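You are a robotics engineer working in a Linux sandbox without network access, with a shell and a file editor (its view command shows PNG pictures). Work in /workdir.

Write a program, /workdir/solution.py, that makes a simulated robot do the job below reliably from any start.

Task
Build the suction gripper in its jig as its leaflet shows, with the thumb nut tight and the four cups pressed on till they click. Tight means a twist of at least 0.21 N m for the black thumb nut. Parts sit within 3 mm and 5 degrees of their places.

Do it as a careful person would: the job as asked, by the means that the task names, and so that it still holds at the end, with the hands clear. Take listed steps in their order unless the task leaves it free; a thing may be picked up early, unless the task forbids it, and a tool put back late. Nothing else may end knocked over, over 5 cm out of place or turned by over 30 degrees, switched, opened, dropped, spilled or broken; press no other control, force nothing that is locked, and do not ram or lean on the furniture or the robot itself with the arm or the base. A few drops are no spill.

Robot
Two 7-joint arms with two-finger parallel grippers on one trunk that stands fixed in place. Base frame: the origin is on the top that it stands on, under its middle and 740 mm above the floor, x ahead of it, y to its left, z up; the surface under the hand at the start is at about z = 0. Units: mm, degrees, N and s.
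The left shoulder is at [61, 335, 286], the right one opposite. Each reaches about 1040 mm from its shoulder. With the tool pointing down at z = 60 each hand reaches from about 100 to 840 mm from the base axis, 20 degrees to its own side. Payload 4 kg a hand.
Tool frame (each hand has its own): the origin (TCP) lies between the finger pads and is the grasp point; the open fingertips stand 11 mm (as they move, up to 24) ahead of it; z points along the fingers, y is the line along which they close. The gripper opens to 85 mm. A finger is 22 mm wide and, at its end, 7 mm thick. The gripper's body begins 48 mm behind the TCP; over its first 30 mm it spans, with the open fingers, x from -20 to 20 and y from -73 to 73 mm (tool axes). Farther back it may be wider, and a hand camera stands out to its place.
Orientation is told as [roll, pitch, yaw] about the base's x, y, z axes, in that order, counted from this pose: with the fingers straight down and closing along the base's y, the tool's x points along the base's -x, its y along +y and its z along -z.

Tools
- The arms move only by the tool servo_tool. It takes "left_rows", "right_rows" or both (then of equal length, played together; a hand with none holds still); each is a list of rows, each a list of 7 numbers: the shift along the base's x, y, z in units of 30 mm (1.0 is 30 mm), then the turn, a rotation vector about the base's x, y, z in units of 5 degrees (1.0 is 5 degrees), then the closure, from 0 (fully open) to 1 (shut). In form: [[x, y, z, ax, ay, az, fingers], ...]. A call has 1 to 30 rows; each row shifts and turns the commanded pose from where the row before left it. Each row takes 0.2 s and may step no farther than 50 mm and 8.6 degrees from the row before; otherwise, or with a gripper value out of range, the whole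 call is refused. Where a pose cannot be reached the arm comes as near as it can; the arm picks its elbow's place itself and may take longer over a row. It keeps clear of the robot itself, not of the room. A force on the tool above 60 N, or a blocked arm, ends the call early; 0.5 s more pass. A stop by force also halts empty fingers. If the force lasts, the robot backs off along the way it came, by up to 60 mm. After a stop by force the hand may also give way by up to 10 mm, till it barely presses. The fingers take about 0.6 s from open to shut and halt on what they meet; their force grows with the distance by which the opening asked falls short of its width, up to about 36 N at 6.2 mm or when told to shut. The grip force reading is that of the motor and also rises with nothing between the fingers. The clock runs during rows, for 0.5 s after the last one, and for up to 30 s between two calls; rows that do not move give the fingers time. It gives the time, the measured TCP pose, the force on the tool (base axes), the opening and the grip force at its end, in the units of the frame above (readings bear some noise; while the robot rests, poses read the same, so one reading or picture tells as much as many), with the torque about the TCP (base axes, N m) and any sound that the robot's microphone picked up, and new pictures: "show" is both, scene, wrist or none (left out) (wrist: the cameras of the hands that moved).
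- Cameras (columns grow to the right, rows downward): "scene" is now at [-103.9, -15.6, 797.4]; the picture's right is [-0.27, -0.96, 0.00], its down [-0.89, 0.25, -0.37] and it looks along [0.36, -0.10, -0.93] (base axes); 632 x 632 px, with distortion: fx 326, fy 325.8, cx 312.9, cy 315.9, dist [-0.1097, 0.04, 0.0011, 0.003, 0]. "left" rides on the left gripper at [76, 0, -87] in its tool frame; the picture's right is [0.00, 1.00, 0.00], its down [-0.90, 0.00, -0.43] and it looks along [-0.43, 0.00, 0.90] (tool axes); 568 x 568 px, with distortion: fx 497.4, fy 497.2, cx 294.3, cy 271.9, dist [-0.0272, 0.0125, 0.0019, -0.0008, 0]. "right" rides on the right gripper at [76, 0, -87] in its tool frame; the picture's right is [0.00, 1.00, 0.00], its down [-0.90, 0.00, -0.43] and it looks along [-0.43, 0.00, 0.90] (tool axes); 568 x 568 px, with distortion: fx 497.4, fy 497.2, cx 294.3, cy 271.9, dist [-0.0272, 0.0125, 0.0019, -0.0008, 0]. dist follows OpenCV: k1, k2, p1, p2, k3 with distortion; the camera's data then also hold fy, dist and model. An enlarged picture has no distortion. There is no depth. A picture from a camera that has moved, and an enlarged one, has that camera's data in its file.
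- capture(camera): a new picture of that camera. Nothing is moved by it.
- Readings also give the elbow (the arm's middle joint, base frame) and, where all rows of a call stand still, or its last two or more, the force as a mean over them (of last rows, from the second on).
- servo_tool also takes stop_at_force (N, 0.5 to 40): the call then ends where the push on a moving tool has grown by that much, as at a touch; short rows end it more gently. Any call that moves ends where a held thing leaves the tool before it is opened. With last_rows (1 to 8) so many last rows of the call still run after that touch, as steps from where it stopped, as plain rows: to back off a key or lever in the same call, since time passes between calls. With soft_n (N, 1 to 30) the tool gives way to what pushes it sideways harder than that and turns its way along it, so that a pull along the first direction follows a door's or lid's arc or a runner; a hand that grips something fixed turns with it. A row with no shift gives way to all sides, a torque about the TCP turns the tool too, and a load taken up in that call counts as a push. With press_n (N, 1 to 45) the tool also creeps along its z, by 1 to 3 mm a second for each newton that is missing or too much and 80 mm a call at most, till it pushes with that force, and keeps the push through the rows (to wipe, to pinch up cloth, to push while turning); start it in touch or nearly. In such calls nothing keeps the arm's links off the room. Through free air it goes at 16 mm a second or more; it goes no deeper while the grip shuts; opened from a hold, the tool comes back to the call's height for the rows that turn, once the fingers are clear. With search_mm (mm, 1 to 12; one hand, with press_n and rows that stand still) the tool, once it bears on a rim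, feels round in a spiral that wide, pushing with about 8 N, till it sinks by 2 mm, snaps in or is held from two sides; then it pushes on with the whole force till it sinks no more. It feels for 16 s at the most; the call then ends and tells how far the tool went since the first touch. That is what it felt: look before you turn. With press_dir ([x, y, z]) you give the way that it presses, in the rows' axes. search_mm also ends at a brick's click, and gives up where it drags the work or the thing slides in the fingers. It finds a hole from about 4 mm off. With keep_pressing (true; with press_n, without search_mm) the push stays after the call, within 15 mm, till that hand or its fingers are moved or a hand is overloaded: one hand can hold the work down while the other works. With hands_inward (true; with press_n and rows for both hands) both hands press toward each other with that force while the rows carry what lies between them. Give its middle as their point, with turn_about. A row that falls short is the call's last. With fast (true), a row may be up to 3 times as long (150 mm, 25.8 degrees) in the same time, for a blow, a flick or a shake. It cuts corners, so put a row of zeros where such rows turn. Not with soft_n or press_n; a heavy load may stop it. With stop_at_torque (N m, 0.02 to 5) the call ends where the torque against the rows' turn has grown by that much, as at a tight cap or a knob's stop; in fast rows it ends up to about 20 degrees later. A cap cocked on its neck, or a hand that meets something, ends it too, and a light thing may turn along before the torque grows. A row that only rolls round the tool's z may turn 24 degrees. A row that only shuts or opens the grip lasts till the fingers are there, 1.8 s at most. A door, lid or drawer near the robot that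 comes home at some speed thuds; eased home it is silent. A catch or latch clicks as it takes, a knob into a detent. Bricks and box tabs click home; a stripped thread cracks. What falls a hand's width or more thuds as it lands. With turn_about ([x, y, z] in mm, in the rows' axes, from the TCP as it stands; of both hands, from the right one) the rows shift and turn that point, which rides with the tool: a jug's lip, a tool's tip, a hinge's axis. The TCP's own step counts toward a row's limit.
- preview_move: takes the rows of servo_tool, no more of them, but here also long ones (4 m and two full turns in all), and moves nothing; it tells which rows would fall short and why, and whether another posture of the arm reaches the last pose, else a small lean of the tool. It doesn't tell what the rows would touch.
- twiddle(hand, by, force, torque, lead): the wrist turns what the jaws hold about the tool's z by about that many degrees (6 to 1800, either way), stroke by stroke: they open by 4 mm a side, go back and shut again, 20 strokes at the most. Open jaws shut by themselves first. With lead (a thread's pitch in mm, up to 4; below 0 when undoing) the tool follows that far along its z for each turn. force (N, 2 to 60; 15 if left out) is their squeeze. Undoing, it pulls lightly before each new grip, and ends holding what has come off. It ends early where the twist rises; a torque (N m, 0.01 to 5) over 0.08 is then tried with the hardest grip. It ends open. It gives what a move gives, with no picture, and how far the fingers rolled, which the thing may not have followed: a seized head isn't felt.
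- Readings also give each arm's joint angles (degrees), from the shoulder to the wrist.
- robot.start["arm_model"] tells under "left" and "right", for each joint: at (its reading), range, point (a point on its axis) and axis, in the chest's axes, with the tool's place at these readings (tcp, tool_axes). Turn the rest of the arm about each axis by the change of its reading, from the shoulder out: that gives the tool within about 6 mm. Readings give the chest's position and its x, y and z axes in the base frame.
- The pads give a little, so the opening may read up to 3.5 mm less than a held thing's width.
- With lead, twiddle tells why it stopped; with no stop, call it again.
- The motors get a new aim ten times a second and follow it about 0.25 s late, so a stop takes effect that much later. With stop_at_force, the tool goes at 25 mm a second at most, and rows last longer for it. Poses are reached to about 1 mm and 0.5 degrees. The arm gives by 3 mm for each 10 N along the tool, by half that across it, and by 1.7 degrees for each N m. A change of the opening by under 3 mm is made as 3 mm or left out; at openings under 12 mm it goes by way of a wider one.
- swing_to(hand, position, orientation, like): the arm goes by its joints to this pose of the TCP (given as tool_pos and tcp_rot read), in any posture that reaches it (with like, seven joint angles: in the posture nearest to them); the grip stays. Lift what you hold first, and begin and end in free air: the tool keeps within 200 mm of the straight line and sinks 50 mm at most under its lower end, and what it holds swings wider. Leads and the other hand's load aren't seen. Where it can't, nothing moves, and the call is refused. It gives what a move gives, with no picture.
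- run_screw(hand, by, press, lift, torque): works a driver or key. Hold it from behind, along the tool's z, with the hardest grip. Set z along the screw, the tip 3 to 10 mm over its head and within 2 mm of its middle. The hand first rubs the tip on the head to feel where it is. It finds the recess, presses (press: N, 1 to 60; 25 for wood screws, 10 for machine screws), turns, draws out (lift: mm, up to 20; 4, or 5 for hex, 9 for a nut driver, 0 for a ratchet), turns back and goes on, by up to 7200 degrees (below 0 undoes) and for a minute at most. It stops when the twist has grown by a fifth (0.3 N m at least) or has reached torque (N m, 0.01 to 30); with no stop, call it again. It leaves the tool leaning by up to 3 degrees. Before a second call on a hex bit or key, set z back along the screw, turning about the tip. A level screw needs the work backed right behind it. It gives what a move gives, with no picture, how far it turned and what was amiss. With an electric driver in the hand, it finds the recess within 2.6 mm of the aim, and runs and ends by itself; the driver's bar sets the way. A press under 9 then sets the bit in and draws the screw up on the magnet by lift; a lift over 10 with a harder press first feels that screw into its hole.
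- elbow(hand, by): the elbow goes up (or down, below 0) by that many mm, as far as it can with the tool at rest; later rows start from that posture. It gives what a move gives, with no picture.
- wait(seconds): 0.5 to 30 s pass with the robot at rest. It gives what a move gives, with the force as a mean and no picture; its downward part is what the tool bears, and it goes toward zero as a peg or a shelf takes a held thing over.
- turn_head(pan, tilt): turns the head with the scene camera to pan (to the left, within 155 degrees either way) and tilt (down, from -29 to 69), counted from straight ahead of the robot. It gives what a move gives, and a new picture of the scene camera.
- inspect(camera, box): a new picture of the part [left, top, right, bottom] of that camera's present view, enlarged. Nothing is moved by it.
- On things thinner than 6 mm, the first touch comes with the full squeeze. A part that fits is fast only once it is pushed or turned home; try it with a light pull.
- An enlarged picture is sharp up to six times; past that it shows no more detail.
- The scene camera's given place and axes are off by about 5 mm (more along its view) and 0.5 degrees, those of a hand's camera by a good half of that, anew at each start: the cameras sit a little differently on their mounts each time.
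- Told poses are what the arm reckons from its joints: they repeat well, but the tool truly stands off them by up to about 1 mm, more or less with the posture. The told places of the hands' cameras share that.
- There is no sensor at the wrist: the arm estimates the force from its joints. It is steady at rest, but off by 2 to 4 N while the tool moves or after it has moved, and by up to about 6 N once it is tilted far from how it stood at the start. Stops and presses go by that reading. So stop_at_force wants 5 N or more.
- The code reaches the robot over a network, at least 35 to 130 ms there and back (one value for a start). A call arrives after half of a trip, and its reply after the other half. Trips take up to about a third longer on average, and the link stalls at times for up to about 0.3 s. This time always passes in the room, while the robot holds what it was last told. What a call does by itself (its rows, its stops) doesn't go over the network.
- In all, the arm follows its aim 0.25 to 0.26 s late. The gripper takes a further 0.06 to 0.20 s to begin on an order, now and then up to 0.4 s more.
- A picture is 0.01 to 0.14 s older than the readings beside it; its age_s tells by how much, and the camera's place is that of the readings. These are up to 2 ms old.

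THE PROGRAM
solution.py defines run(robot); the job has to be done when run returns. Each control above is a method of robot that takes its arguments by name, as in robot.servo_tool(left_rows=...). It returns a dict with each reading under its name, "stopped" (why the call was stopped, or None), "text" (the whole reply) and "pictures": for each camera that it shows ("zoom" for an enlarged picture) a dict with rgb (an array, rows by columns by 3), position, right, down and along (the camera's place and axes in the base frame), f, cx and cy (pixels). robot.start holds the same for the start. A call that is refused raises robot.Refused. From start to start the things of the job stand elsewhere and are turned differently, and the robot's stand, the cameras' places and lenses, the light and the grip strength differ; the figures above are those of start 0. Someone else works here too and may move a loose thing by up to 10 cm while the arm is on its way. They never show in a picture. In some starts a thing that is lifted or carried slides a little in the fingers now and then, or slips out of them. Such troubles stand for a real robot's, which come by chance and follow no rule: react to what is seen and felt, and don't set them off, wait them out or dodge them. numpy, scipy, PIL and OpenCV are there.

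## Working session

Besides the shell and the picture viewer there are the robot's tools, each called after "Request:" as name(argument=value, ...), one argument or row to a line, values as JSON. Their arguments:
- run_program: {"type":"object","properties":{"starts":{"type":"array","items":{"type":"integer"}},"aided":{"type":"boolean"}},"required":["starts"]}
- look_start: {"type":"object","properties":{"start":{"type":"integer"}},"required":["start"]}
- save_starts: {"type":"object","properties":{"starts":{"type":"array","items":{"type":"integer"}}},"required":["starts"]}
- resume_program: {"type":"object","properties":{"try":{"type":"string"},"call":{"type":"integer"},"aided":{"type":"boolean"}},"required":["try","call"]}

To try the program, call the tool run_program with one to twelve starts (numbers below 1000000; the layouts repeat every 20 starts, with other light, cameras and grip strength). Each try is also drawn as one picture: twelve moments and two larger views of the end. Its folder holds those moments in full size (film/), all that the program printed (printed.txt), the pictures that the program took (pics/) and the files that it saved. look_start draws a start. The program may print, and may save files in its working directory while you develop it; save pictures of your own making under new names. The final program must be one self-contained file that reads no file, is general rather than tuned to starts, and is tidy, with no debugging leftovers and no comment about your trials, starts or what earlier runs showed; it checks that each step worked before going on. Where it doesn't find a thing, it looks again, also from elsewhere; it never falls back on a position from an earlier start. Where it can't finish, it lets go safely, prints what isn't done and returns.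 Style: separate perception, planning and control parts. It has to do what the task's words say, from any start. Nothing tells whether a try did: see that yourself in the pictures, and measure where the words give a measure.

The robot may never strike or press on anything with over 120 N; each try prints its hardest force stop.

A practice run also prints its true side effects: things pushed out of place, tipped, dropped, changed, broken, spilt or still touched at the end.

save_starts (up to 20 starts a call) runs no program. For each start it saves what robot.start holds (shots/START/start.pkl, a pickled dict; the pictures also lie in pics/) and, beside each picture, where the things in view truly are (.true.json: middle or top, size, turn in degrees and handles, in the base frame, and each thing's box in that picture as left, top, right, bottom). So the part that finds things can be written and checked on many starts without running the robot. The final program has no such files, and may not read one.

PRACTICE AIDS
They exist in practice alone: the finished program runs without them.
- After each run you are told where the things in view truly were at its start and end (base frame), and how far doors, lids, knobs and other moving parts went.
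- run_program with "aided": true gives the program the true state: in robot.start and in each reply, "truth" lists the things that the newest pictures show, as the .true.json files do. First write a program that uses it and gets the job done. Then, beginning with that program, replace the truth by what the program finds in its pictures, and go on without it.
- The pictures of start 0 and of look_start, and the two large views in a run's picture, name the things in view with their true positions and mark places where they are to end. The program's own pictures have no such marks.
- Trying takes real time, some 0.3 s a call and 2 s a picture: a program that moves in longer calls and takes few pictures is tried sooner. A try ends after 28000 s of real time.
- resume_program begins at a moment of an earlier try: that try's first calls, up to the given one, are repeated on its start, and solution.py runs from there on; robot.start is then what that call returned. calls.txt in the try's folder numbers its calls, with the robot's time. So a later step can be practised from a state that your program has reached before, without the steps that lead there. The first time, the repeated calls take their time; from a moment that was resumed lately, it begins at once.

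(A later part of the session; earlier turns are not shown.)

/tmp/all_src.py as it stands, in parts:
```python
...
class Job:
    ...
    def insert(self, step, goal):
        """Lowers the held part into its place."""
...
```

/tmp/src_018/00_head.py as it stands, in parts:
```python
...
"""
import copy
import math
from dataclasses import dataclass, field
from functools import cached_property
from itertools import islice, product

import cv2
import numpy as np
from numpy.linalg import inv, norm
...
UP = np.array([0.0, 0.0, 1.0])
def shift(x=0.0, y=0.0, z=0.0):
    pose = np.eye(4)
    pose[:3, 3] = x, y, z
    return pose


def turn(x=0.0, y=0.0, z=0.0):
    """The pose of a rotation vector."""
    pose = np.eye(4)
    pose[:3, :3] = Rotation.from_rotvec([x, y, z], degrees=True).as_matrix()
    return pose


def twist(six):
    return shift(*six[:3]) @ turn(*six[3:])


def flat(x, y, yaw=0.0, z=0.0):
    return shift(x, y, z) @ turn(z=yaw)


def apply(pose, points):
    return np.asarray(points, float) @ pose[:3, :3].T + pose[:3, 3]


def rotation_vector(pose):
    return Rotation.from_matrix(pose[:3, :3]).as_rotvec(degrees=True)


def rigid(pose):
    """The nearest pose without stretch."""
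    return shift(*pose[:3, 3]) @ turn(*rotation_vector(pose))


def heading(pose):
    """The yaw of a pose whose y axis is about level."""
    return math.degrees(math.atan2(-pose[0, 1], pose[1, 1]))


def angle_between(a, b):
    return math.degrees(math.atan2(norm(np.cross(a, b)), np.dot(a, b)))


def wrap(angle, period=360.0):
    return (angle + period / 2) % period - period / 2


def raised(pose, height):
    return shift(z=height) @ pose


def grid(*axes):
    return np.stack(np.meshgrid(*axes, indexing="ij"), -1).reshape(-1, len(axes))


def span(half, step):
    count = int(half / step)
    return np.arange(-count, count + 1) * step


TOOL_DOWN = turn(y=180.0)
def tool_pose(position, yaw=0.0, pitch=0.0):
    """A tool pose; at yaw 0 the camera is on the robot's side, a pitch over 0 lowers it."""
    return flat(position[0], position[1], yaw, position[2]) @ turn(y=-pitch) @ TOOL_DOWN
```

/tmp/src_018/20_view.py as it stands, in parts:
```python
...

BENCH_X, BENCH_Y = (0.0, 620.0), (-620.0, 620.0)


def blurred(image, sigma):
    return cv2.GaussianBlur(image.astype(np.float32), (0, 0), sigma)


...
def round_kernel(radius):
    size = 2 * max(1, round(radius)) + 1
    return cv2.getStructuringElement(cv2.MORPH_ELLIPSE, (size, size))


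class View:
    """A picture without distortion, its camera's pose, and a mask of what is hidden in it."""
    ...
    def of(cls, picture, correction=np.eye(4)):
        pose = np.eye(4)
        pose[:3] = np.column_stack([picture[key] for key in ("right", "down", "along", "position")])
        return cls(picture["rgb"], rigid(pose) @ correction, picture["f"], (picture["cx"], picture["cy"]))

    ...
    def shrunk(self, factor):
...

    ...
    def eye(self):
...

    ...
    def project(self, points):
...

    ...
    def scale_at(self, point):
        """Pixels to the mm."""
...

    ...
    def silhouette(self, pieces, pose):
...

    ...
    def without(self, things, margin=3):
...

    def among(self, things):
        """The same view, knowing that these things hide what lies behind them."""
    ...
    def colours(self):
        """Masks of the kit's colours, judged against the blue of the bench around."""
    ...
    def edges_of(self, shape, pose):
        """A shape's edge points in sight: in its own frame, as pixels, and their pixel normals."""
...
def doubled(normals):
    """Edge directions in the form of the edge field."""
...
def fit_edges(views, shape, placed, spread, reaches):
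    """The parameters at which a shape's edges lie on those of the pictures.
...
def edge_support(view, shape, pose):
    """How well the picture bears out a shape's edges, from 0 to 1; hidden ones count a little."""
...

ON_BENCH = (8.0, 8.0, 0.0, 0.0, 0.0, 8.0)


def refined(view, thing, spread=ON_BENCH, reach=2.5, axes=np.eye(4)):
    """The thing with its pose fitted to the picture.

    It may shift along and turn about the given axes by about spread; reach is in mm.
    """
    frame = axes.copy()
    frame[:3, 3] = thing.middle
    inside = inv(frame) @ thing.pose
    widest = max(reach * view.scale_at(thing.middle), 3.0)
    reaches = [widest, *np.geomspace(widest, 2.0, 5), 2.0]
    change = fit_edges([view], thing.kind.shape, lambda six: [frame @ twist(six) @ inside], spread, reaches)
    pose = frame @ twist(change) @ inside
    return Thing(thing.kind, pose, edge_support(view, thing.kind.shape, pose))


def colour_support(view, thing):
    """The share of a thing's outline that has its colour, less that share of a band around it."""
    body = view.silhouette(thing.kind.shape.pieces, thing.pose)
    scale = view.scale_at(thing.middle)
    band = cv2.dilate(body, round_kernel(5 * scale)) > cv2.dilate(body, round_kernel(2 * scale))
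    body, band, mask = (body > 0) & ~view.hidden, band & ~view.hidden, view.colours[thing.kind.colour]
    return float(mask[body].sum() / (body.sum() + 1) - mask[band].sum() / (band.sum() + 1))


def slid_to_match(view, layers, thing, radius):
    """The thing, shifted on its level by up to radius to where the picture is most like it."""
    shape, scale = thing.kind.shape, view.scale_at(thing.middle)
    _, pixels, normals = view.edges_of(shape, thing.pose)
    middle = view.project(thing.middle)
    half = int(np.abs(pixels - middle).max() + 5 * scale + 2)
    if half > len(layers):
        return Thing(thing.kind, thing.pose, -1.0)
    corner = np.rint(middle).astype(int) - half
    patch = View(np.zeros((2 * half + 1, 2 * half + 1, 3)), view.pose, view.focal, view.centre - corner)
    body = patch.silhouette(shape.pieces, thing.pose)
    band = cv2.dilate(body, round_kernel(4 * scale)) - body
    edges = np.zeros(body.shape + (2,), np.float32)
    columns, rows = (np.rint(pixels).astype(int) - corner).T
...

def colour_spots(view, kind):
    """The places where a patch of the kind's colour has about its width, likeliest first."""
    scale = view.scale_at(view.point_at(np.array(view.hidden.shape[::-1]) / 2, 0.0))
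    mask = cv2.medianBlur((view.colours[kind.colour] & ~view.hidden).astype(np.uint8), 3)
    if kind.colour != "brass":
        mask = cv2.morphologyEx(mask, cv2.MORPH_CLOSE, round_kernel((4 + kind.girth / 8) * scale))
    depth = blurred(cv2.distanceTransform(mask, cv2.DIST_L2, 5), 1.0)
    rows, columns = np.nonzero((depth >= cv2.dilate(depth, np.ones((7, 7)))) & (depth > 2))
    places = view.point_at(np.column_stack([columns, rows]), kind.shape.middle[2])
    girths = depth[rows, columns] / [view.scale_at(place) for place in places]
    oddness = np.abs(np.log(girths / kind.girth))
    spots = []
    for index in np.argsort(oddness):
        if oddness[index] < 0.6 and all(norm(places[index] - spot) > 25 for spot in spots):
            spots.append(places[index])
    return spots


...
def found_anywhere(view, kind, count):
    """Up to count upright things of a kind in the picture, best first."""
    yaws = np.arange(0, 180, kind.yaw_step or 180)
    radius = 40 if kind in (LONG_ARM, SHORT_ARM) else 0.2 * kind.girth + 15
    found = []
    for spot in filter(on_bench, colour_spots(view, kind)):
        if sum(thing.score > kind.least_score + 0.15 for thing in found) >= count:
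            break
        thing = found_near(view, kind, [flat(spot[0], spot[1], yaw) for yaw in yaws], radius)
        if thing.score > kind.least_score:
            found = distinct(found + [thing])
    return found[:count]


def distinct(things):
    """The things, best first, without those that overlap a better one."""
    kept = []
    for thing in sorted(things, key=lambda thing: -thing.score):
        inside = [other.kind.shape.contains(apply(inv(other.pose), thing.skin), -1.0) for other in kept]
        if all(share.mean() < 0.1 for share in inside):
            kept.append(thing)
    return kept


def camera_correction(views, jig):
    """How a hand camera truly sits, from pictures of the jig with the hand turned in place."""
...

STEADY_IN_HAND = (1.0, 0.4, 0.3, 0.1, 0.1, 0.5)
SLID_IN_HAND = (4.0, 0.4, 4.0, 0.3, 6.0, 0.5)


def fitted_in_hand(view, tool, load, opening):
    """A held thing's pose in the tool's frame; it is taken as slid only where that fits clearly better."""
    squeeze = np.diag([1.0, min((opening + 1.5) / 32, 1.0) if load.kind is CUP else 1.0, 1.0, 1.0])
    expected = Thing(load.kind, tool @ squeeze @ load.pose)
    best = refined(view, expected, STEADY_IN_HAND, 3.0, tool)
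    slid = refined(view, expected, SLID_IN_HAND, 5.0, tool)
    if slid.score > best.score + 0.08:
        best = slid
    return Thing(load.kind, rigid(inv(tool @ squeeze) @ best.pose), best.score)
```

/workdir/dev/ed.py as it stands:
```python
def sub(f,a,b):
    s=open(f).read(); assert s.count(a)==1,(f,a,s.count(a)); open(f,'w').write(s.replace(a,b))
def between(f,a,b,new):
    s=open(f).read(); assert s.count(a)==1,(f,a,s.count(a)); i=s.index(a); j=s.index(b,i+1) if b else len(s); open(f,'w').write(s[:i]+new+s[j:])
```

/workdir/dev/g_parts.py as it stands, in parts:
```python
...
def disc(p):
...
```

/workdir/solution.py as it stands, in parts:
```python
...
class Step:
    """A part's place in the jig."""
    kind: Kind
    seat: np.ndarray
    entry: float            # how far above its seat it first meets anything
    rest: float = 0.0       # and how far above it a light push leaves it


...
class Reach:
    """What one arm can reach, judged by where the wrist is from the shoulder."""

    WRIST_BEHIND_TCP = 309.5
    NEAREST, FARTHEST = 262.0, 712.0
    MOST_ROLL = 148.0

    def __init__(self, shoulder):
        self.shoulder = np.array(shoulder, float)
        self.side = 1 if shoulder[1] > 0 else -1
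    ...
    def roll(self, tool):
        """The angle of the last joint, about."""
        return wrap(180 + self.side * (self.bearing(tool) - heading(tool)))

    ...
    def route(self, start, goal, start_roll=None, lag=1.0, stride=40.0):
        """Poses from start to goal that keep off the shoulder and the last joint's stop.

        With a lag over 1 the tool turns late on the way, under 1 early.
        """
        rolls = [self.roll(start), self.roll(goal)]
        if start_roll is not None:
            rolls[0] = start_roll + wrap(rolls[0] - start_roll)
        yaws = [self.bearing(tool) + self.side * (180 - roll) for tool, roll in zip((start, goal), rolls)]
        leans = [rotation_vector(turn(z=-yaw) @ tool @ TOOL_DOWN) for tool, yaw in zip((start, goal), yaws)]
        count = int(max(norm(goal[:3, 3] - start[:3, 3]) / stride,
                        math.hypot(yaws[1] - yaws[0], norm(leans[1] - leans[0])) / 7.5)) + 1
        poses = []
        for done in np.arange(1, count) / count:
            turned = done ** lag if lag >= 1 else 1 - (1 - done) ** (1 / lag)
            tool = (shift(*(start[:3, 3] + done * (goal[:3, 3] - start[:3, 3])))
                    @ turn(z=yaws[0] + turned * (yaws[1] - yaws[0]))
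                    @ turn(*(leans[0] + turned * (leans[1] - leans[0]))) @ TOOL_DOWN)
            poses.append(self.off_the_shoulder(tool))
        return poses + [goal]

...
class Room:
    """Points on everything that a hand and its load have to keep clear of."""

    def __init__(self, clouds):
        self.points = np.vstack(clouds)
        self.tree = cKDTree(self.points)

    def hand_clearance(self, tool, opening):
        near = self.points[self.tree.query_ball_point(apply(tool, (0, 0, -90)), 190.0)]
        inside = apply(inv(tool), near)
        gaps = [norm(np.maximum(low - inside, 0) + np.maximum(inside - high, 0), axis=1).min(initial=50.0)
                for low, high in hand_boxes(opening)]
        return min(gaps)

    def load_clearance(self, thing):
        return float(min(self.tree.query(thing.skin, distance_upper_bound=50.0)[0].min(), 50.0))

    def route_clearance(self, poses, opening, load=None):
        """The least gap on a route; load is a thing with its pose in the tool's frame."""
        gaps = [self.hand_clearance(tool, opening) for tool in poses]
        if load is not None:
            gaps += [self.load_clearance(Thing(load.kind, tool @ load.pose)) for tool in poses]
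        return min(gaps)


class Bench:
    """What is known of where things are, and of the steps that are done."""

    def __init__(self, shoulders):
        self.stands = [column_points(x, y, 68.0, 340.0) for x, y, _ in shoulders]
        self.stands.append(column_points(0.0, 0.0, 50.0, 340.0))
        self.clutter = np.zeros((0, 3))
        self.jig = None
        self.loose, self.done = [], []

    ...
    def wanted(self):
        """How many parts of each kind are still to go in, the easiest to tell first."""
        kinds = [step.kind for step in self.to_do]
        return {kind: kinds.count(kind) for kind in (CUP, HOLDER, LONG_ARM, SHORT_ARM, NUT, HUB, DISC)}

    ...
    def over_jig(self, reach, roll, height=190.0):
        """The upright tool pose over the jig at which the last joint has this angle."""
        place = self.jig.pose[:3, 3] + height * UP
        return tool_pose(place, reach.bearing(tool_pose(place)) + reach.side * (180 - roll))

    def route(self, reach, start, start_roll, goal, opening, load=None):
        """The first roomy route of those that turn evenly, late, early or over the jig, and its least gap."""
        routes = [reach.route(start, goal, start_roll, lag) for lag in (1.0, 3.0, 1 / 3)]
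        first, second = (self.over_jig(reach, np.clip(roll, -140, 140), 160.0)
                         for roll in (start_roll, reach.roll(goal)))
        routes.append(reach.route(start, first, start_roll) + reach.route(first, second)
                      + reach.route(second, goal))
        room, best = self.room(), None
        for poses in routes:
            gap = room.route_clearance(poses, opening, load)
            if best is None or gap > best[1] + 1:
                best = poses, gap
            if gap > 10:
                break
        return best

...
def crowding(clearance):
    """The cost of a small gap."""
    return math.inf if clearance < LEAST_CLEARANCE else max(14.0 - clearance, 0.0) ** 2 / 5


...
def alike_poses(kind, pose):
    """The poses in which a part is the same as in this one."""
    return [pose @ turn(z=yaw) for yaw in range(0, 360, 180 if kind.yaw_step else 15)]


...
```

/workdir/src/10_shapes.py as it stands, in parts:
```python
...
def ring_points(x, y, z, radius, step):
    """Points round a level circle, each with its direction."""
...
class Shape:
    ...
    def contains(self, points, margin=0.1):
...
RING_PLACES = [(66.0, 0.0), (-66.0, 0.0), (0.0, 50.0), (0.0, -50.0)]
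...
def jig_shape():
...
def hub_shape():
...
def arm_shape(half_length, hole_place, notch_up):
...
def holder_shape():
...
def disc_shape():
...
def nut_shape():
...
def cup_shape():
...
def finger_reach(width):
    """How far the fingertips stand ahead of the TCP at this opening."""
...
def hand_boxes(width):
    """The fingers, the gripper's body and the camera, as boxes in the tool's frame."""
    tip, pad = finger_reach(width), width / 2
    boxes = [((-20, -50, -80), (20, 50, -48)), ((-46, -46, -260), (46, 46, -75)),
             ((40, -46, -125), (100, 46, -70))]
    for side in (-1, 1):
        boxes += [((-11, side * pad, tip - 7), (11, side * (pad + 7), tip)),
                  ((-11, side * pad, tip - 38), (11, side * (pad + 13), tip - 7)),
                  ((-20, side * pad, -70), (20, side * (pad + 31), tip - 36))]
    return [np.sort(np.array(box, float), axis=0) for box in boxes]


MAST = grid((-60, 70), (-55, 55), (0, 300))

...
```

```bash
cd /workdir && cat > /tmp/e.py <<'EOF'
import sys; sys.path.insert(0,'dev')
from ed import *
f='src/00_head.py'
sub(f,'import copy\nimport math\nfrom dataclasses import dataclass, field\nfrom functools import cached_property\nfrom itertools import islice, product\n',
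 'import copy\nimport heapq\nimport math\nfrom collections import Counter\nfrom dataclasses import dataclass\nfrom functools import cached_property\nfrom itertools import chain, islice, product\n')
sub(f,'''def wrap(angle''','''def tilt(pose):
    return angle_between(pose[:3, 2], UP)


def wrap(angle''')
sub(f,'''turn(y=-pitch) @ TOOL_DOWN

''','''turn(y=-pitch) @ TOOL_DOWN
''')

f='src/10_shapes.py'
sub(f,'((-46, -46, -260), (46, 46, -75))','((-46, -46, -360), (46, 46, -75))')
between(f,'MAST = grid',None,'''HAND_CAMERA = (76.0, 0.0, -87.0)
MAST = grid((-60, 70), (-55, 55), (0, 300))


@dataclass(frozen=True, eq=False)
class Kind:
    """What is known of a thing beforehand."""
    name: str
    shape: Shape
    colour: str
    girth: float            # half the width of its outline
    least_score: float      # a fit that scores less is something else
    yaw_step: float = 0.0   # the step of a search through its yaw; 0 for round things


JIG = Kind("jig", jig_shape(), "pale", 72.0, 0.5, 3.0)
HUB = Kind("hub", hub_shape(), "pale", 22.0, 0.4, 6.0)
HOLDER = Kind("cup holder", holder_shape(), "brass", 10.0, 0.42)
LONG_ARM = Kind("long blue arm", arm_shape(79.0, 66.0, True), "blue", 12.0, 0.5, 3.0)
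SHORT_ARM = Kind("short black arm", arm_shape(63.0, 50.0, False), "dark", 12.0, 0.5, 3.0)
DISC = Kind("clamp disc", disc_shape(), "pale", 16.0, 0.5)
NUT = Kind("thumb nut", nut_shape(), "dark", 14.0, 0.6)
CUP = Kind("suction cup", cup_shape(), "red", 16.0, 0.55)
BARS = (LONG_ARM, SHORT_ARM)


@dataclass(eq=False)
class Thing:
    kind: Kind
    pose: np.ndarray
    score: float = 0.0

    @property
    def middle(self):
        return apply(self.pose, self.kind.shape.middle)

    @property
    def skin(self):
        return apply(self.pose, self.kind.shape.skin)

    @property
    def bottom(self):
        return self.skin[:, 2].min()

    @property
    def top(self):
        return self.skin[:, 2].max()

    def moved(self, motion):
        return Thing(self.kind, motion @ self.pose, self.score)

    def share_within(self, other, margin):
        """The share of its surface that lies deeper than margin inside another thing."""
        return other.kind.shape.contains(apply(inv(other.pose), self.skin), margin).mean()
''')

f='src/20_view.py'
between(f,'ON_BENCH = ','def colour_spots','''ON_BENCH = (8.0, 8.0, 0.0, 0.0, 0.0, 8.0)
ANYHOW = (6.0, 6.0, 6.0, 12.0, 12.0, 12.0)


def refined(views, thing, spread=ON_BENCH, reach=2.5, axes=np.eye(4)):
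    """The thing with its pose fitted to the pictures.

    It may shift along and turn about the given axes by about spread; reach is in mm.
    """
    shape, frame = thing.kind.shape, axes.copy()
    frame[:3, 3] = thing.middle
    inside = inv(frame) @ thing.pose
    widest = max(reach * views[0].scale_at(thing.middle), 3.0)
    reaches = [widest, *np.geomspace(widest, 2.0, 5), 2.0]
    change = fit_edges(views, shape, lambda six: [frame @ twist(six) @ inside] * len(views), spread, reaches)
    pose = frame @ twist(change) @ inside
    return Thing(thing.kind, pose, np.mean([edge_support(view, shape, pose) for view in views]))


def colour_shares(view, thing):
    """The share of a thing's outline that has its colour, and that share of a band around it."""
    body = view.silhouette(thing.kind.shape.pieces, thing.pose)
    scale = view.scale_at(thing.middle)
    band = cv2.dilate(body, round_kernel(5 * scale)) > cv2.dilate(body, round_kernel(2 * scale))
    regions = (body > 0) & ~view.hidden, band & ~view.hidden
    return [view.colours[thing.kind.colour][region].sum() / (region.sum() + 1) for region in regions]


def best_first(things):
    return sorted(things, key=lambda thing: -thing.score)


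class Matcher:
    """Compares things of one kind with a coarse copy of a view, at many shifts at once.

    The edges and the colour of known things don't count.
    """

    def __init__(self, view, kind, place, known=()):
        scale = view.scale_at(place)
        self.view = coarse = view.shrunk(1.1 / scale) if scale > 1.5 else view
        explained = coarse.hidden.astype(np.uint8)
        for thing in known:
            _, pixels, normals = coarse.among(known).edges_of(thing.kind.shape, thing.pose)
            strokes = pixels[:, None] + np.array([[[-1.5], [1.5]]]) * normals[:, None, ::-1] * (-1, 1)
            cv2.polylines(explained, list(np.rint(strokes.clip(-9999, 9999)).astype(np.int32)), False, 1, 2)
        alike = coarse.without([thing for thing in known if thing.kind.colour == kind.colour], 1)
        self.layers = np.dstack([coarse.edge_field * (explained == 0)[..., None],
                                 coarse.colours[kind.colour] & ~alike.hidden]).astype(np.float32)

    def likeness(self, thing, offsets):
        """How like the picture the thing is, when shifted by each of the offsets."""
        view, shape, scale = self.view, thing.kind.shape, self.view.scale_at(thing.middle)
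        _, pixels, normals = view.edges_of(shape, thing.pose)
        middle = view.project(thing.middle)
        steps = np.rint(view.project(thing.middle + offsets) - middle).astype(int)
        half, play = int(np.abs(pixels - middle).max(initial=0) + 5 * scale + 2), np.abs(steps).max()
        if max(half, play) > len(self.layers):
            return np.zeros(len(offsets))
        corner = np.rint(middle).astype(int) - half
        patch = View(np.zeros((2 * half + 1, 2 * half + 1, 3)), view.pose, view.focal, view.centre - corner)
        body = patch.silhouette(shape.pieces, thing.pose)
        band = cv2.dilate(body, round_kernel(4 * scale)) - body
        edges = np.zeros(body.shape + (2,), np.float32)
        columns, rows = (np.rint(pixels).astype(int) - corner).T
        np.add.at(edges, (rows, columns), doubled(normals) / len(pixels))
        template = np.dstack([blurred(edges, 0.8), 0.5 * (body / body.sum() - band / band.sum())])
        window = cv2.warpAffine(self.layers, np.column_stack([np.eye(2), play - corner]),
                                (len(body) + 2 * play,) * 2, flags=cv2.INTER_NEAREST)
        scores = cv2.matchTemplate(window, template.astype(np.float32), cv2.TM_CCORR)
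        return scores[steps[:, 1] + play, steps[:, 0] + play]


def slid_to_match(matchers, thing, offsets):
    """The thing, shifted by that offset at which the pictures are most like it."""
    scores = np.mean([matcher.likeness(thing, offsets) for matcher in matchers], 0)
    return Thing(thing.kind, shift(*offsets[scores.argmax()]) @ thing.pose, scores.max())


def level_offsets(radius):
    return grid(span(radius, 0.9), span(radius, 0.9), [0.0])


def found_near(view, kind, poses, radius):
    """The best fit of a kind within radius of any of these poses, on their level."""
    matchers, offsets = [Matcher(view, kind, apply(poses[0], kind.shape.middle))], level_offsets(radius)
    best = refined([view], best_first(slid_to_match(matchers, Thing(kind, pose), offsets) for pose in poses)[0])
    inside, around = colour_shares(view, best)
    best.score = (2 * best.score + inside - around) / 3
    return best


def in_all_attitudes(kind, place):
    """A part with its middle at a place, in the attitudes that it may have after a fall."""
    if kind in BARS:
        leans = list(product((0, 45, 90, 180, 270, 315), (0, 17))) + [(0, 35), (180, 35)]
    elif kind is HUB:
        leans = [(0, 0)] + [lean for angle in (22, 50, 90) for lean in ((angle, 0), (0, angle))]
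        leans += [(90, 22), (90, -22), (90, 68), (90, 112), (112, 0), (0, 112), (18, 18), (18, -18)]
    else:
        leans = [(0, angle) for angle in (0, 22, 45, 68, 90, 112, 135, 158, 180) if angle < 100 or kind is not DISC]
    things = []
    for roll, pitch in leans:
        count = 200 / kind.yaw_step if kind.yaw_step else 24 * math.sin(math.radians(pitch))
        for yaw in np.linspace(0, 360, max(round(count), 1), endpoint=False):
            attitude = turn(z=yaw) @ turn(y=pitch) @ turn(x=roll)
            things.append(Thing(kind, shift(*place) @ attitude @ shift(*-kind.shape.middle)))
    return things


def unlike(things, count):
    """The best few things that differ clearly in place or attitude."""
    kept = []
    for thing in best_first(things):
        axes = [0, 2] if thing.kind.yaw_step else [2]
        if len(kept) < count and all(norm(thing.middle - other.middle) > 10
                                     or norm((thing.pose - other.pose)[:3, axes]) > 0.6 for other in kept):
            kept.append(thing)
    return kept


def guesses_round(view, kind, place, known):
    """Rough poses in which one picture may show a part near a place, likeliest first."""
    matchers, offsets = [Matcher(view, kind, place, known)], level_offsets(SEARCH_RADIUS)
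    guesses = unlike([slid_to_match(matchers, thing, offsets) for thing in in_all_attitudes(kind, place)], 8)
    return [guess for guess in guesses if guess.score > LEAST_GUESS]


def located(views, guesses, known):
    """The part that several views show at or near one of the guesses, or None."""
    kind = guesses[0].kind
    matchers = [Matcher(view, kind, guesses[0].middle, known) for view in views]
    views = [view.among(known) for view in views]

    def fitted(guess):
        thing = refined(views, refined(views, guess, ANYHOW, 4.0), ANYHOW, 2.0)
        coloured = max(colour_shares(view, thing)[0] for view in views) > 0.35
        solid = thing.bottom > -3.0 and all(thing.share_within(other, 2.0) < 0.03 for other in known)
        thing.score *= coloured and solid
        return thing

    def at_its_depth(guess):
        sight = (views[0].eye - guess.middle) / (views[0].eye - guess.middle)[2]
        steps = grid(span(3.0, 1.0), span(3.0, 1.0), np.arange(-4.0, 65.0, 1.5) - guess.bottom)
        return slid_to_match(matchers, guess, steps * (1, 1, 0) + steps[:, 2:] * sight)

    rough = [at_its_depth(guess) for guess in guesses]
    fits = best_first(map(fitted, rough))
    place = (fits if fits[0].score > LEAST_LOCATED else best_first(rough))[0].middle
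    offsets = grid(span(12.0, 1.0), span(12.0, 1.0), span(12.0, 2.0))
    closer = unlike([slid_to_match(matchers, thing, offsets) for thing in in_all_attitudes(kind, place)], 6)
    best = best_first(fits + [fitted(guess) for guess in closer])[0]
    return best if best.score > LEAST_LOCATED else None


''')
sub(f,'''BENCH_X, BENCH_Y = (0.0, 620.0), (-620.0, 620.0)
''','''BENCH_X, BENCH_Y = (0.0, 620.0), (-620.0, 620.0)
SEARCH_RADIUS = 75.0    # round a place that a hand's camera examines
LEAST_GUESS, LEAST_LOCATED = 0.2, 0.42
''')
sub(f,'radius = 40 if kind in (LONG_ARM, SHORT_ARM) else','radius = 40 if kind in BARS else')
between(f,'    for thing in sorted(things, key=lambda thing: -thing.score):\n        inside','    return kept\n\n\ndef camera_corr','''    for thing in best_first(things):
        if all(thing.share_within(other, -1.0) < 0.1 for other in kept):
            kept.append(thing)
''')
between(f,'STEADY_IN_HAND = ',None,'''STEADY_IN_HAND = (1.0, 0.4, 0.3, 0.1, 0.1, 0.5)
SLID_IN_HAND = (2.5, 0.4, 4.0, 0.3, 6.0, 0.5)


def fitted_in_hand(view, tool, load, opening):
    """A held thing's pose in the tool's frame; it is taken as slid only where that fits clearly better."""
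    squeeze = np.diag([1.0, min((opening + 1.5) / 32, 1.0) if load.kind is CUP else 1.0, 1.0, 1.0])
    pad = finger_reach(opening) - 6.0

    def fitted(sunk, swung, spread, reach):
        slide = shift(*(sunk * -tool[2, :3] * (1, 0, 1))) @ shift(z=pad) @ turn(y=swung) @ shift(z=-pad)
        thing = refined([view], Thing(load.kind, tool @ squeeze @ slide @ load.pose), spread, reach, tool)
        return Thing(load.kind, rigid(inv(tool @ squeeze) @ thing.pose), thing.score)

    steady = fitted(0, 0, STEADY_IN_HAND, 3.0)
    starts = product((0, 6), (0, -12, 12, -25, 25, -45, 45)) if steady.score < 0.5 else [(0, 0), (5, 0)]
    slid = best_first(fitted(sunk, swung, SLID_IN_HAND, 4.0) for sunk, swung in starts)[0]
    has_moved = norm(slid.skin - load.skin, axis=1).max() > 2.5
    return slid if has_moved and slid.score > steady.score + 0.08 else steady
''')
EOF
python3 /tmp/e.py
cat > src/30_plan.py <<'EOF'


# =============================================================================
# Planning
# =============================================================================

@dataclass(frozen=True, eq=False)
class Grip:
    """Where the pads meet a part: at the frame's origin, closing along its y."""
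    frame: np.ndarray
    width: float
    face: np.ndarray        # points of the part, 1 mm apart, that a pad can bear on


def grip_at(frame, width, across, heights):
    """A grip on a face that spans these ranges of the frame's x and z."""
    face = grid(np.arange(across[0], across[1] + 0.5), [0.0], np.arange(heights[0], heights[1] + 0.5))
    return Grip(frame, width, apply(frame, face))


def all_round(width, height, heights):
    return [grip_at(flat(0, 0, yaw, height), width, (0, 0), np.subtract(heights, height))
            for yaw in range(0, 360, 15)]


def along_bar(distance):
    """Grips beside a bar's notch: across its width, and across its thickness for one on its side."""
    grips = []
    for end, yaw in product((distance, -distance), (0, 180)):
        grips.append(grip_at(flat(end, 0, yaw, 10.5), 22.0, (-15, 15), (-10, 3)))
        grips.append(grip_at(flat(end, 0, yaw, 7.0) @ turn(x=90), 14.0, (-15, 15), (-10, 10)))
    return grips


GRIPS = {
    HUB: [grip_at(flat(0, 0, yaw, 18.0), width, (-20, 20), (-17, 4))
          for width, yaw in ((42, 0), (42, 180), (56, 90), (56, 270))],
    HOLDER: all_round(20.0, 19.0, (1, 21)) + all_round(20.0, 13.0, (1, 21))[::12],
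    LONG_ARM: along_bar(41.0),
    SHORT_ARM: along_bar(36.0),
    DISC: all_round(34.0, 10.5, (1, 8)),
    NUT: all_round(28.0, 12.0, (5, 13)),
    CUP: all_round(32.0, 14.0, (13, 29)),
}


@dataclass(frozen=True, eq=False)
class Step:
    """A part's place in the jig."""
    kind: Kind
    seat: np.ndarray
    entry: float            # how far above its seat it first meets anything
    rest: float = 0.0       # and how far above it a light push leaves it

    @property
    def is_fastened(self):
        return self.kind in (NUT, CUP)

    def covers(self, other):
        shape, (x, y, z) = self.kind.shape, (inv(self.seat) @ other.seat)[:3, 3]
        return z < 0 and abs(x) < shape.high[0] and abs(y) < shape.high[1]


STEPS = ([Step(HUB, flat(0, 0, 0, 10), 7.0)]
         + [Step(HOLDER, flat(x, y, 0, 10), 8.0) for x, y in RING_PLACES]
         + [Step(LONG_ARM, flat(0, 0, 0, 32), 39.0), Step(SHORT_ARM, flat(0, 0, 90, 32), 36.0),
            Step(DISC, flat(0, 0, 0, 46), 25.0), Step(NUT, flat(0, 0, 0, 55), 16.0, 7.5)]
         + [Step(CUP, flat(x, y, 0, 46), 10.0, 2.0) for x, y in RING_PLACES])

OPEN_BY = (18.0, 9.0)   # the opening beyond a part's width on the way down to it, roomy and tight
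RELEASE_BY = 10.0       # and on the way up from it
BITE = 8.0              # how far the fingertips go past a grip's point
FLOOR_GAP = 2.5         # under the fingertips
LOOK_HEIGHT = 90.0      # above a grasp, for the first look
VIEW_DISTANCE = 150.0   # of the TCP from a place that it examines
CARRY_HEIGHT = 88.0     # of a carried part's underside
HOVER_GAP = 6.0         # above a part's entry, for the last look
LEAST_CLEARANCE = 1.5


class Reach:
    """What one arm can reach, judged by where the wrist is from the shoulder."""

    WRIST_BEHIND_TCP = 309.5
    NEAREST, FARTHEST = 262.0, 712.0
    MOST_ROLL = 148.0

    def __init__(self, shoulder):
        self.shoulder = np.array(shoulder, float)
        self.side = 1 if shoulder[1] > 0 else -1

    def to_wrist(self, tool):
        return tool[:3, 3] - self.WRIST_BEHIND_TCP * tool[:3, 2] - self.shoulder

    def bearing(self, tool):
        x, y, _ = self.to_wrist(tool)
        return math.degrees(math.atan2(y, x))

    def roll(self, tool):
        """The angle of the last joint, about."""
        return wrap(180 + self.side * (self.bearing(tool) - heading(tool)))

    def strain(self, *tools):
        """The cost of the worst of the poses: 0 for an easy one, infinite out of reach."""
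        worst = 0.0
        for tool in tools:
            wrist, roll = self.to_wrist(tool), abs(self.roll(tool))
            stretch = norm(wrist)
            if not self.NEAREST < stretch < self.FARTHEST or roll > self.MOST_ROLL:
                return math.inf
            sideways = abs(wrist[0] * tool[1, 2] - wrist[1] * tool[0, 2]) / norm(wrist[:2])
            worst = max(worst, max(roll - 110, 0) / 8 + max(300 - stretch, stretch - 670, 0) / 8
                        + 12 * sideways ** 2)
        return worst

    def route(self, start, goal, start_roll=None, lag=1.0, stride=40.0):
        """Poses from start to goal that keep off the shoulder and the last joint's stop.

        With a lag over 1 the tool turns late on the way, under 1 early.
        """
        rolls = [self.roll(start), self.roll(goal)]
        if start_roll is not None:
            rolls[0] = start_roll + wrap(rolls[0] - start_roll)
        yaws = [self.bearing(tool) + self.side * (180 - roll) for tool, roll in zip((start, goal), rolls)]
        leans = [rotation_vector(turn(z=-yaw) @ tool @ TOOL_DOWN) for tool, yaw in zip((start, goal), yaws)]
        count = int(max(norm(goal[:3, 3] - start[:3, 3]) / stride,
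                        math.hypot(yaws[1] - yaws[0], norm(leans[1] - leans[0])) / 7.5)) + 1
        poses = []
        for done in np.arange(1, count) / count:
            turned = done ** lag if lag >= 1 else 1 - (1 - done) ** (1 / lag)
            tool = (shift(*(start[:3, 3] + done * (goal[:3, 3] - start[:3, 3])))
                    @ turn(z=yaws[0] + turned * (yaws[1] - yaws[0]))
                    @ turn(*(leans[0] + turned * (leans[1] - leans[0]))) @ TOOL_DOWN)
            poses.append(self.off_the_shoulder(tool))
        return poses + [goal]

    def off_the_shoulder(self, tool):
        wrist = self.to_wrist(tool)
        wanted = math.sqrt(max(self.NEAREST ** 2 - wrist[2] ** 2, 0.0))
        return shift(*(wrist[:2] * max(wanted / norm(wrist[:2]) - 1, 0.0))) @ tool


def column_points(x, y, radius, height):
    return np.vstack([ring_points(x, y, z, radius, 10.0)[:, :3] for z in np.arange(0, height, 10.0)])


BODY_CORNERS = np.vstack([grid(*box.T) for box in hand_boxes(20.0)[:3]])


def body_height(tool):
    """How far the gripper's body and its camera are above the bench."""
    return apply(tool, BODY_CORNERS)[:, 2].min()


class Room:
    """Points on everything that a hand and its load have to keep clear of."""

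    def __init__(self, clouds):
        self.points = np.vstack(clouds)
        self.tree = cKDTree(self.points)

    def hand_clearance(self, tool, opening):
        near = self.points[self.tree.query_ball_point(apply(tool, (0, 0, -150)), 230.0)]
        inside = apply(inv(tool), near)
        gaps = [norm(np.maximum(low - inside, 0) + np.maximum(inside - high, 0), axis=1).min(initial=50.0)
                for low, high in hand_boxes(opening)]
        return min(*gaps, body_height(tool))

    def load_clearance(self, thing):
        return float(min(self.tree.query(thing.skin, distance_upper_bound=50.0)[0].min(), 50.0))

    def route_clearance(self, poses, opening, load=None):
        """The least gap on a route; load is a thing with its pose in the tool's frame."""
        gaps = [self.hand_clearance(tool, opening) for tool in poses]
        if load is not None:
            gaps += [self.load_clearance(load.moved(tool)) for tool in poses]
        return min(gaps)


class Bench:
    """What is known of where things are, and of the steps that are done."""

    def __init__(self, shoulders):
        self.stands = [column_points(x, y, 68.0, 340.0) for x, y, _ in shoulders]
        self.stands.append(column_points(0.0, 0.0, 50.0, 340.0))
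        self.clutter = np.zeros((0, 3))
        self.jig = None
        self.loose, self.done = [], []
        self.lost = []      # parts that have gone from where they were last known to be

    def at_seat(self, step):
        return Thing(step.kind, self.jig.pose @ step.seat)

    @property
    def seated(self):
        return [self.at_seat(step) for step in self.done]

    @property
    def known(self):
        return [self.jig] + self.seated + self.loose

    @property
    def to_do(self):
        return [step for step in STEPS if step not in self.done]

    @property
    def unsecured(self):
        """The steps that are done, but whose parts could still be knocked out."""
        return [step for step in self.done
                if not step.is_fastened and not any(other.covers(step) for other in self.done)]

    def wanted(self):
        """How many parts of each kind are still to go in, the easiest to tell first."""
        kinds = [step.kind for step in self.to_do]
        return {kind: kinds.count(kind) for kind in (CUP, HOLDER, LONG_ARM, SHORT_ARM, NUT, HUB, DISC)}

    def lacks(self, kind):
        return sum(thing.kind is kind for thing in self.loose) < self.wanted()[kind]

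    def lose(self, thing):
        self.loose = [other for other in self.loose if other is not thing]
        self.lost.append(thing)

    def is_over_jig(self, points):
        return np.all(np.abs(apply(inv(self.jig.pose), points)[..., :2]) < JIG.shape.high[:2], -1).any()

    def to_move(self, kind):
        """The loose parts in the order to take them: those on the jig from the top, then those of a kind."""
        strays = [thing for thing in self.loose if self.is_over_jig(thing.skin)]
        others = [thing for thing in best_first(self.loose) if thing.kind is kind and thing not in strays]
        return sorted(strays, key=lambda thing: -thing.bottom) + sorted(others, key=turns_to_upright)

    def room(self, but=None):
        return Room([thing.skin for thing in self.known if thing is not but] + self.stands + [self.clutter])

    def over_jig(self, reach, roll, height=190.0):
        """The upright tool pose over the jig at which the last joint has this angle."""
        place = self.jig.pose[:3, 3] + height * UP
        return tool_pose(place, reach.bearing(tool_pose(place)) + reach.side * (180 - roll))

    def route(self, reach, start, start_roll, goal, opening, load=None):
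        """The first roomy route of those that turn evenly, late, early or over the jig, and its least gap."""
        routes = [reach.route(start, goal, start_roll, lag) for lag in (1.0, 3.0, 1 / 3)]
        height = max(160.0, start[2, 3], goal[2, 3])
        first, second = (self.over_jig(reach, np.clip(roll, -140, 140), height)
                         for roll in (start_roll, reach.roll(goal)))
        routes.append(reach.route(start, first, start_roll) + reach.route(first, second)
                      + reach.route(second, goal))
        room, best = self.room(), None
        for poses in routes:
            gap = room.route_clearance(poses, opening, load)
            if best is None or gap > best[1] + 1:
                best = poses, gap
            if gap > 10:
                break
        return best

    def free_spots(self, room):
        """Places on the bench round the jig that are well apart, roomiest first."""
        places = grid(np.arange(160.0, 440.0, 15.0), self.jig.pose[1, 3] + span(255.0, 15.0), [8.0])
        gaps, spots = room.tree.query(places)[0], []
        for index in np.argsort(-gaps):
            if gaps[index] > 35 and all(norm(places[index] - spot) > 40 for spot in spots):
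                spots.append(places[index])
        return spots[:20]

    def sweep(self, kind):
        """Places that cover the bench, first those near a lost part or else near the arms' feet."""
        places = grid(np.arange(90.0, 560.0, 130.0), self.jig.pose[1, 3] + span(470.0, 130.0), [15.0])
        near = [thing.middle for thing in self.lost if thing.kind is kind] or [stand[0] for stand in self.stands]
        return sorted(places, key=lambda place: min(norm((place - other)[:2]) for other in near))


def crowding(clearance):
    """The cost of a small gap."""
    return math.inf if clearance < LEAST_CLEARANCE else max(14.0 - clearance, 0.0) ** 2 / 5


def cheapest_first(options, further_cost):
    """The items of (cost, item) pairs in the order of their whole cost; its dear part is reckoned late."""
    queue = [(cost, True, index) for index, (cost, _) in enumerate(options) if cost < math.inf]
    heapq.heapify(queue)
    while queue:
        cost, is_partial, index = heapq.heappop(queue)
        if is_partial:
            heapq.heappush(queue, (cost + further_cost(options[index][1]), False, index))
        elif cost < math.inf:
            yield options[index][1]


def viewpoints(place, reach, room):
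    """Up to three tool poses from which a hand's camera sees a place from different sides."""
    options, chosen = [], []
    for yaw, pitch in product(range(0, 360, 20), (0, -20, 15)):
        tool = tool_pose(place, yaw, pitch) @ shift(z=-VIEW_DISTANCE)
        cost = reach.strain(tool) + abs(pitch) / 5
        if cost < math.inf and room.hand_clearance(tool, 85.0) > 20:
            options.append((cost, tool, apply(tool, HAND_CAMERA)))
    for _ in options[:3]:
        chosen.append(min(options, key=lambda option: option[0] - min(
            [norm(option[2] - other[2]) for other in chosen], default=0.0) / 8))
    return sorted((tool for _, tool, _ in chosen), key=reach.roll)


def turns_to_upright(thing):
    """How many quarter turns in the fingers a part needs to be upright."""
    if thing.kind in BARS and abs(thing.pose[2, 1]) > 0.7:
        return 2
    quarters = round(tilt(thing.pose) / 90)
    return quarters % 2 if thing.kind is DISC else quarters


def squared(thing):
    """The same part, with a pose whose y axis is level if it is round, and right side up if it is the disc."""
    pose = thing.pose
    if thing.kind is DISC and pose[2, 2] < 0:
        pose = pose @ shift(z=DISC.shape.high[2]) @ turn(x=180)
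    if not thing.kind.yaw_step:
        pose = pose @ turn(z=math.degrees(math.atan2(pose[2, 1], pose[2, 0])))
    return Thing(thing.kind, pose, thing.score)


def rests(kind, grip):
    """The part as it can lie on the bench with a grip's closing line level."""
    things = [Thing(kind, turn(y=angle) @ inv(grip.frame)) for angle in (0, 90, 180, 270)]
    return [thing.moved(shift(*-thing.middle[:2], -thing.bottom)) for thing in things]


def held(thing, grip, pitch, rest=None, lift=0.0):
    """A part as a grip holds it, in the tool's frame; the tool leans by pitch about its closing line.

    The fingertips keep off the floor, also where the part is to rest, and by lift more.
    """
    frame, tip = thing.pose @ grip.frame, finger_reach(grip.width)
    slope = math.degrees(math.asin(np.clip(frame[2, 1], -1, 1)))
    tool = (shift(*frame[:3, 3]) @ turn(z=heading(frame)) @ turn(x=slope) @ turn(y=-pitch) @ TOOL_DOWN
            @ shift(z=BITE - tip))
    load, fingertips = inv(tool) @ thing.pose, grid((-11, 11), (-grip.width / 2, grip.width / 2), [tip])
    for lying, extra in ((thing, lift), (rest or thing, 0.0)):
        tool = lying.pose @ inv(load)
        lack = lying.bottom + FLOOR_GAP - apply(tool, fingertips)[:, 2].min()
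        load = inv(raised(tool, max(lack, 0.0) + extra)) @ lying.pose
    return Thing(thing.kind, load)


def contact(load, grip):
    """About how many mm of a held part the pads bear on."""
    x, _, z = apply(load.pose, grip.face).T
    tip = finger_reach(grip.width)
    return np.count_nonzero((np.abs(x) < 11) & (z < tip) & (z > tip - 36))


def look_pose(grasp):
    return raised(grasp, LOOK_HEIGHT)


def carrying(tool, load):
    """The same pose at the height at which a load is carried; a bar's far end may droop."""
    return raised(tool, CARRY_HEIGHT + 20.0 * (load.kind in BARS) - load.moved(tool).bottom)


def alike_poses(kind, pose):
    """The poses in which a part is the same as in this one."""
    return [pose @ turn(z=yaw) for yaw in range(0, 360, 180 if kind.yaw_step else 15)]


@dataclass
class Plan:
    """How one hand takes a part, and where the part then goes."""
    hand: str
    thing: Thing
    grip: Grip
    load: Thing             # the part in the tool's frame
    opening: float          # on the way down
    rest: Thing             # the part as it is to lie, at the origin
    goal: np.ndarray = None
    step: Step = None       # the step that this does, if the goal is a seat

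    @property
    def grasp(self):
        return self.thing.pose @ inv(self.load.pose)


class Planner:
    """Finds ways to move one part, among all else that is on the bench."""

    def __init__(self, bench, reaches, ready_hand, but=None):
        self.bench, self.reaches, self.ready_hand = bench, reaches, ready_hand
        self.room = bench.room(but)
        self.spots = bench.free_spots(self.room)

    def grasps(self, thing, turns):
        """The ways to take a part that let it be set down so many turns from upright, easiest first."""
        options, itself = [], Room([thing.skin])
        for grip in GRIPS[thing.kind]:
            slope = abs((thing.pose @ grip.frame)[2, 1])
            wanted = [rest for rest in rests(thing.kind, grip) if turns_to_upright(rest) == turns]
            for rest, pitch, lift in product(wanted if slope < 0.6 else [], range(-60, 41, 10), (0.0, 3.0)):
                load = held(thing, grip, pitch, rest, lift)
                grasp, release = thing.pose @ inv(load.pose), rest.pose @ inv(load.pose)
                touch, lean = contact(load, grip), tilt(release @ TOOL_DOWN)
                if touch < 3 or lean > 65:
                    continue
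                cost = (0.4 * (abs(pitch) + lean) + 30 * slope + 3 * lift + 3 * max(6 - touch, 0) + grip.width / 10
                        + crowding(body_height(release)) + 50 * (thing.kind in BARS and load.middle[0] < 0 == turns))
                for hand, reach in self.reaches.items():
                    effort = (reach.strain(grasp, look_pose(grasp)) + abs(reach.roll(grasp)) / 100
                              + 2.0 * (hand != self.ready_hand))
                    options += [(cost + effort + OPEN_BY[0] - margin,
                                 Plan(hand, thing, grip, load, grip.width + margin, rest)) for margin in OPEN_BY]

        def tightness(plan):
            fits = itself.hand_clearance(plan.grasp, plan.opening) > LEAST_CLEARANCE
            return crowding(self.room.hand_clearance(plan.grasp, plan.opening)) if fits else math.inf

        return cheapest_first(options, tightness)

    def goals(self, plan, poses, on_bench=False):
        """The poses to which a plan's load can be brought, easiest first."""
        reach, load, options = self.reaches[plan.hand], plan.load, []
        for pose in poses:
            tool = pose @ inv(load.pose)
            cost = reach.strain(tool)
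            if cost < math.inf:
                cost = max(cost, reach.strain(carrying(tool, load)))
                options.append((cost + abs(reach.roll(tool) - reach.roll(plan.grasp)) / 100, pose))

        def tightness(pose):
            gap = self.room.hand_clearance(pose @ inv(load.pose), plan.grip.width + RELEASE_BY)
            if not on_bench:
                return crowding(gap + 4.0)
            return crowding(gap / 1.5 - 2.0) + crowding(self.room.load_clearance(Thing(load.kind, pose)) / 3 - 1.0)

        return cheapest_first(options, tightness)

    def seats(self, plan, step):
        return self.goals(plan, alike_poses(step.kind, self.bench.at_seat(step).pose))

    def places(self, plan):
        """The poses on the bench in which a plan's load can be set down."""
        poses = [flat(x, y, yaw) @ plan.rest.pose for x, y, _ in self.spots for yaw in range(0, 360, 20)]
        return self.goals(plan, poses, on_bench=True)

    def seatings(self, thing, step):
        """The ways to bring a part straight to its seat."""
        if thing.kind is step.kind and tilt(thing.pose) < 20:
            for plan in self.grasps(thing, 0):
                plan.goal, plan.step = next(self.seats(plan, step), None), step
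                if plan.goal is not None:
                    yield plan

    def shifts(self, thing, turns):
        """The ways to lay a part on a free spot so many turns from upright, such that it can be turned on."""
        for plan in islice(self.grasps(thing, turns), 12):
            for goal in islice(self.places(plan), 12):
                if turns == 0 or self.can_turn(squared(Thing(thing.kind, goal)), turns - 1):
                    plan.goal = goal
                    yield plan
                    break

    def can_turn(self, thing, turns):
        return any(next(self.places(plan), None) is not None for plan in islice(self.grasps(thing, turns), 3))

    def ways(self, thing, step):
        """Plans for a part, those that get it farthest first: to its seat, more upright, or just aside."""
        thing.pose = squared(thing).pose
        turns = turns_to_upright(thing)
        groups = [self.seatings(thing, step)] + [self.shifts(thing, left) for left in range(turns + 1)]
        return (plans for plans in (list(islice(group, 6)) for group in groups) if plans)
EOF
```

```text
(no output)
```

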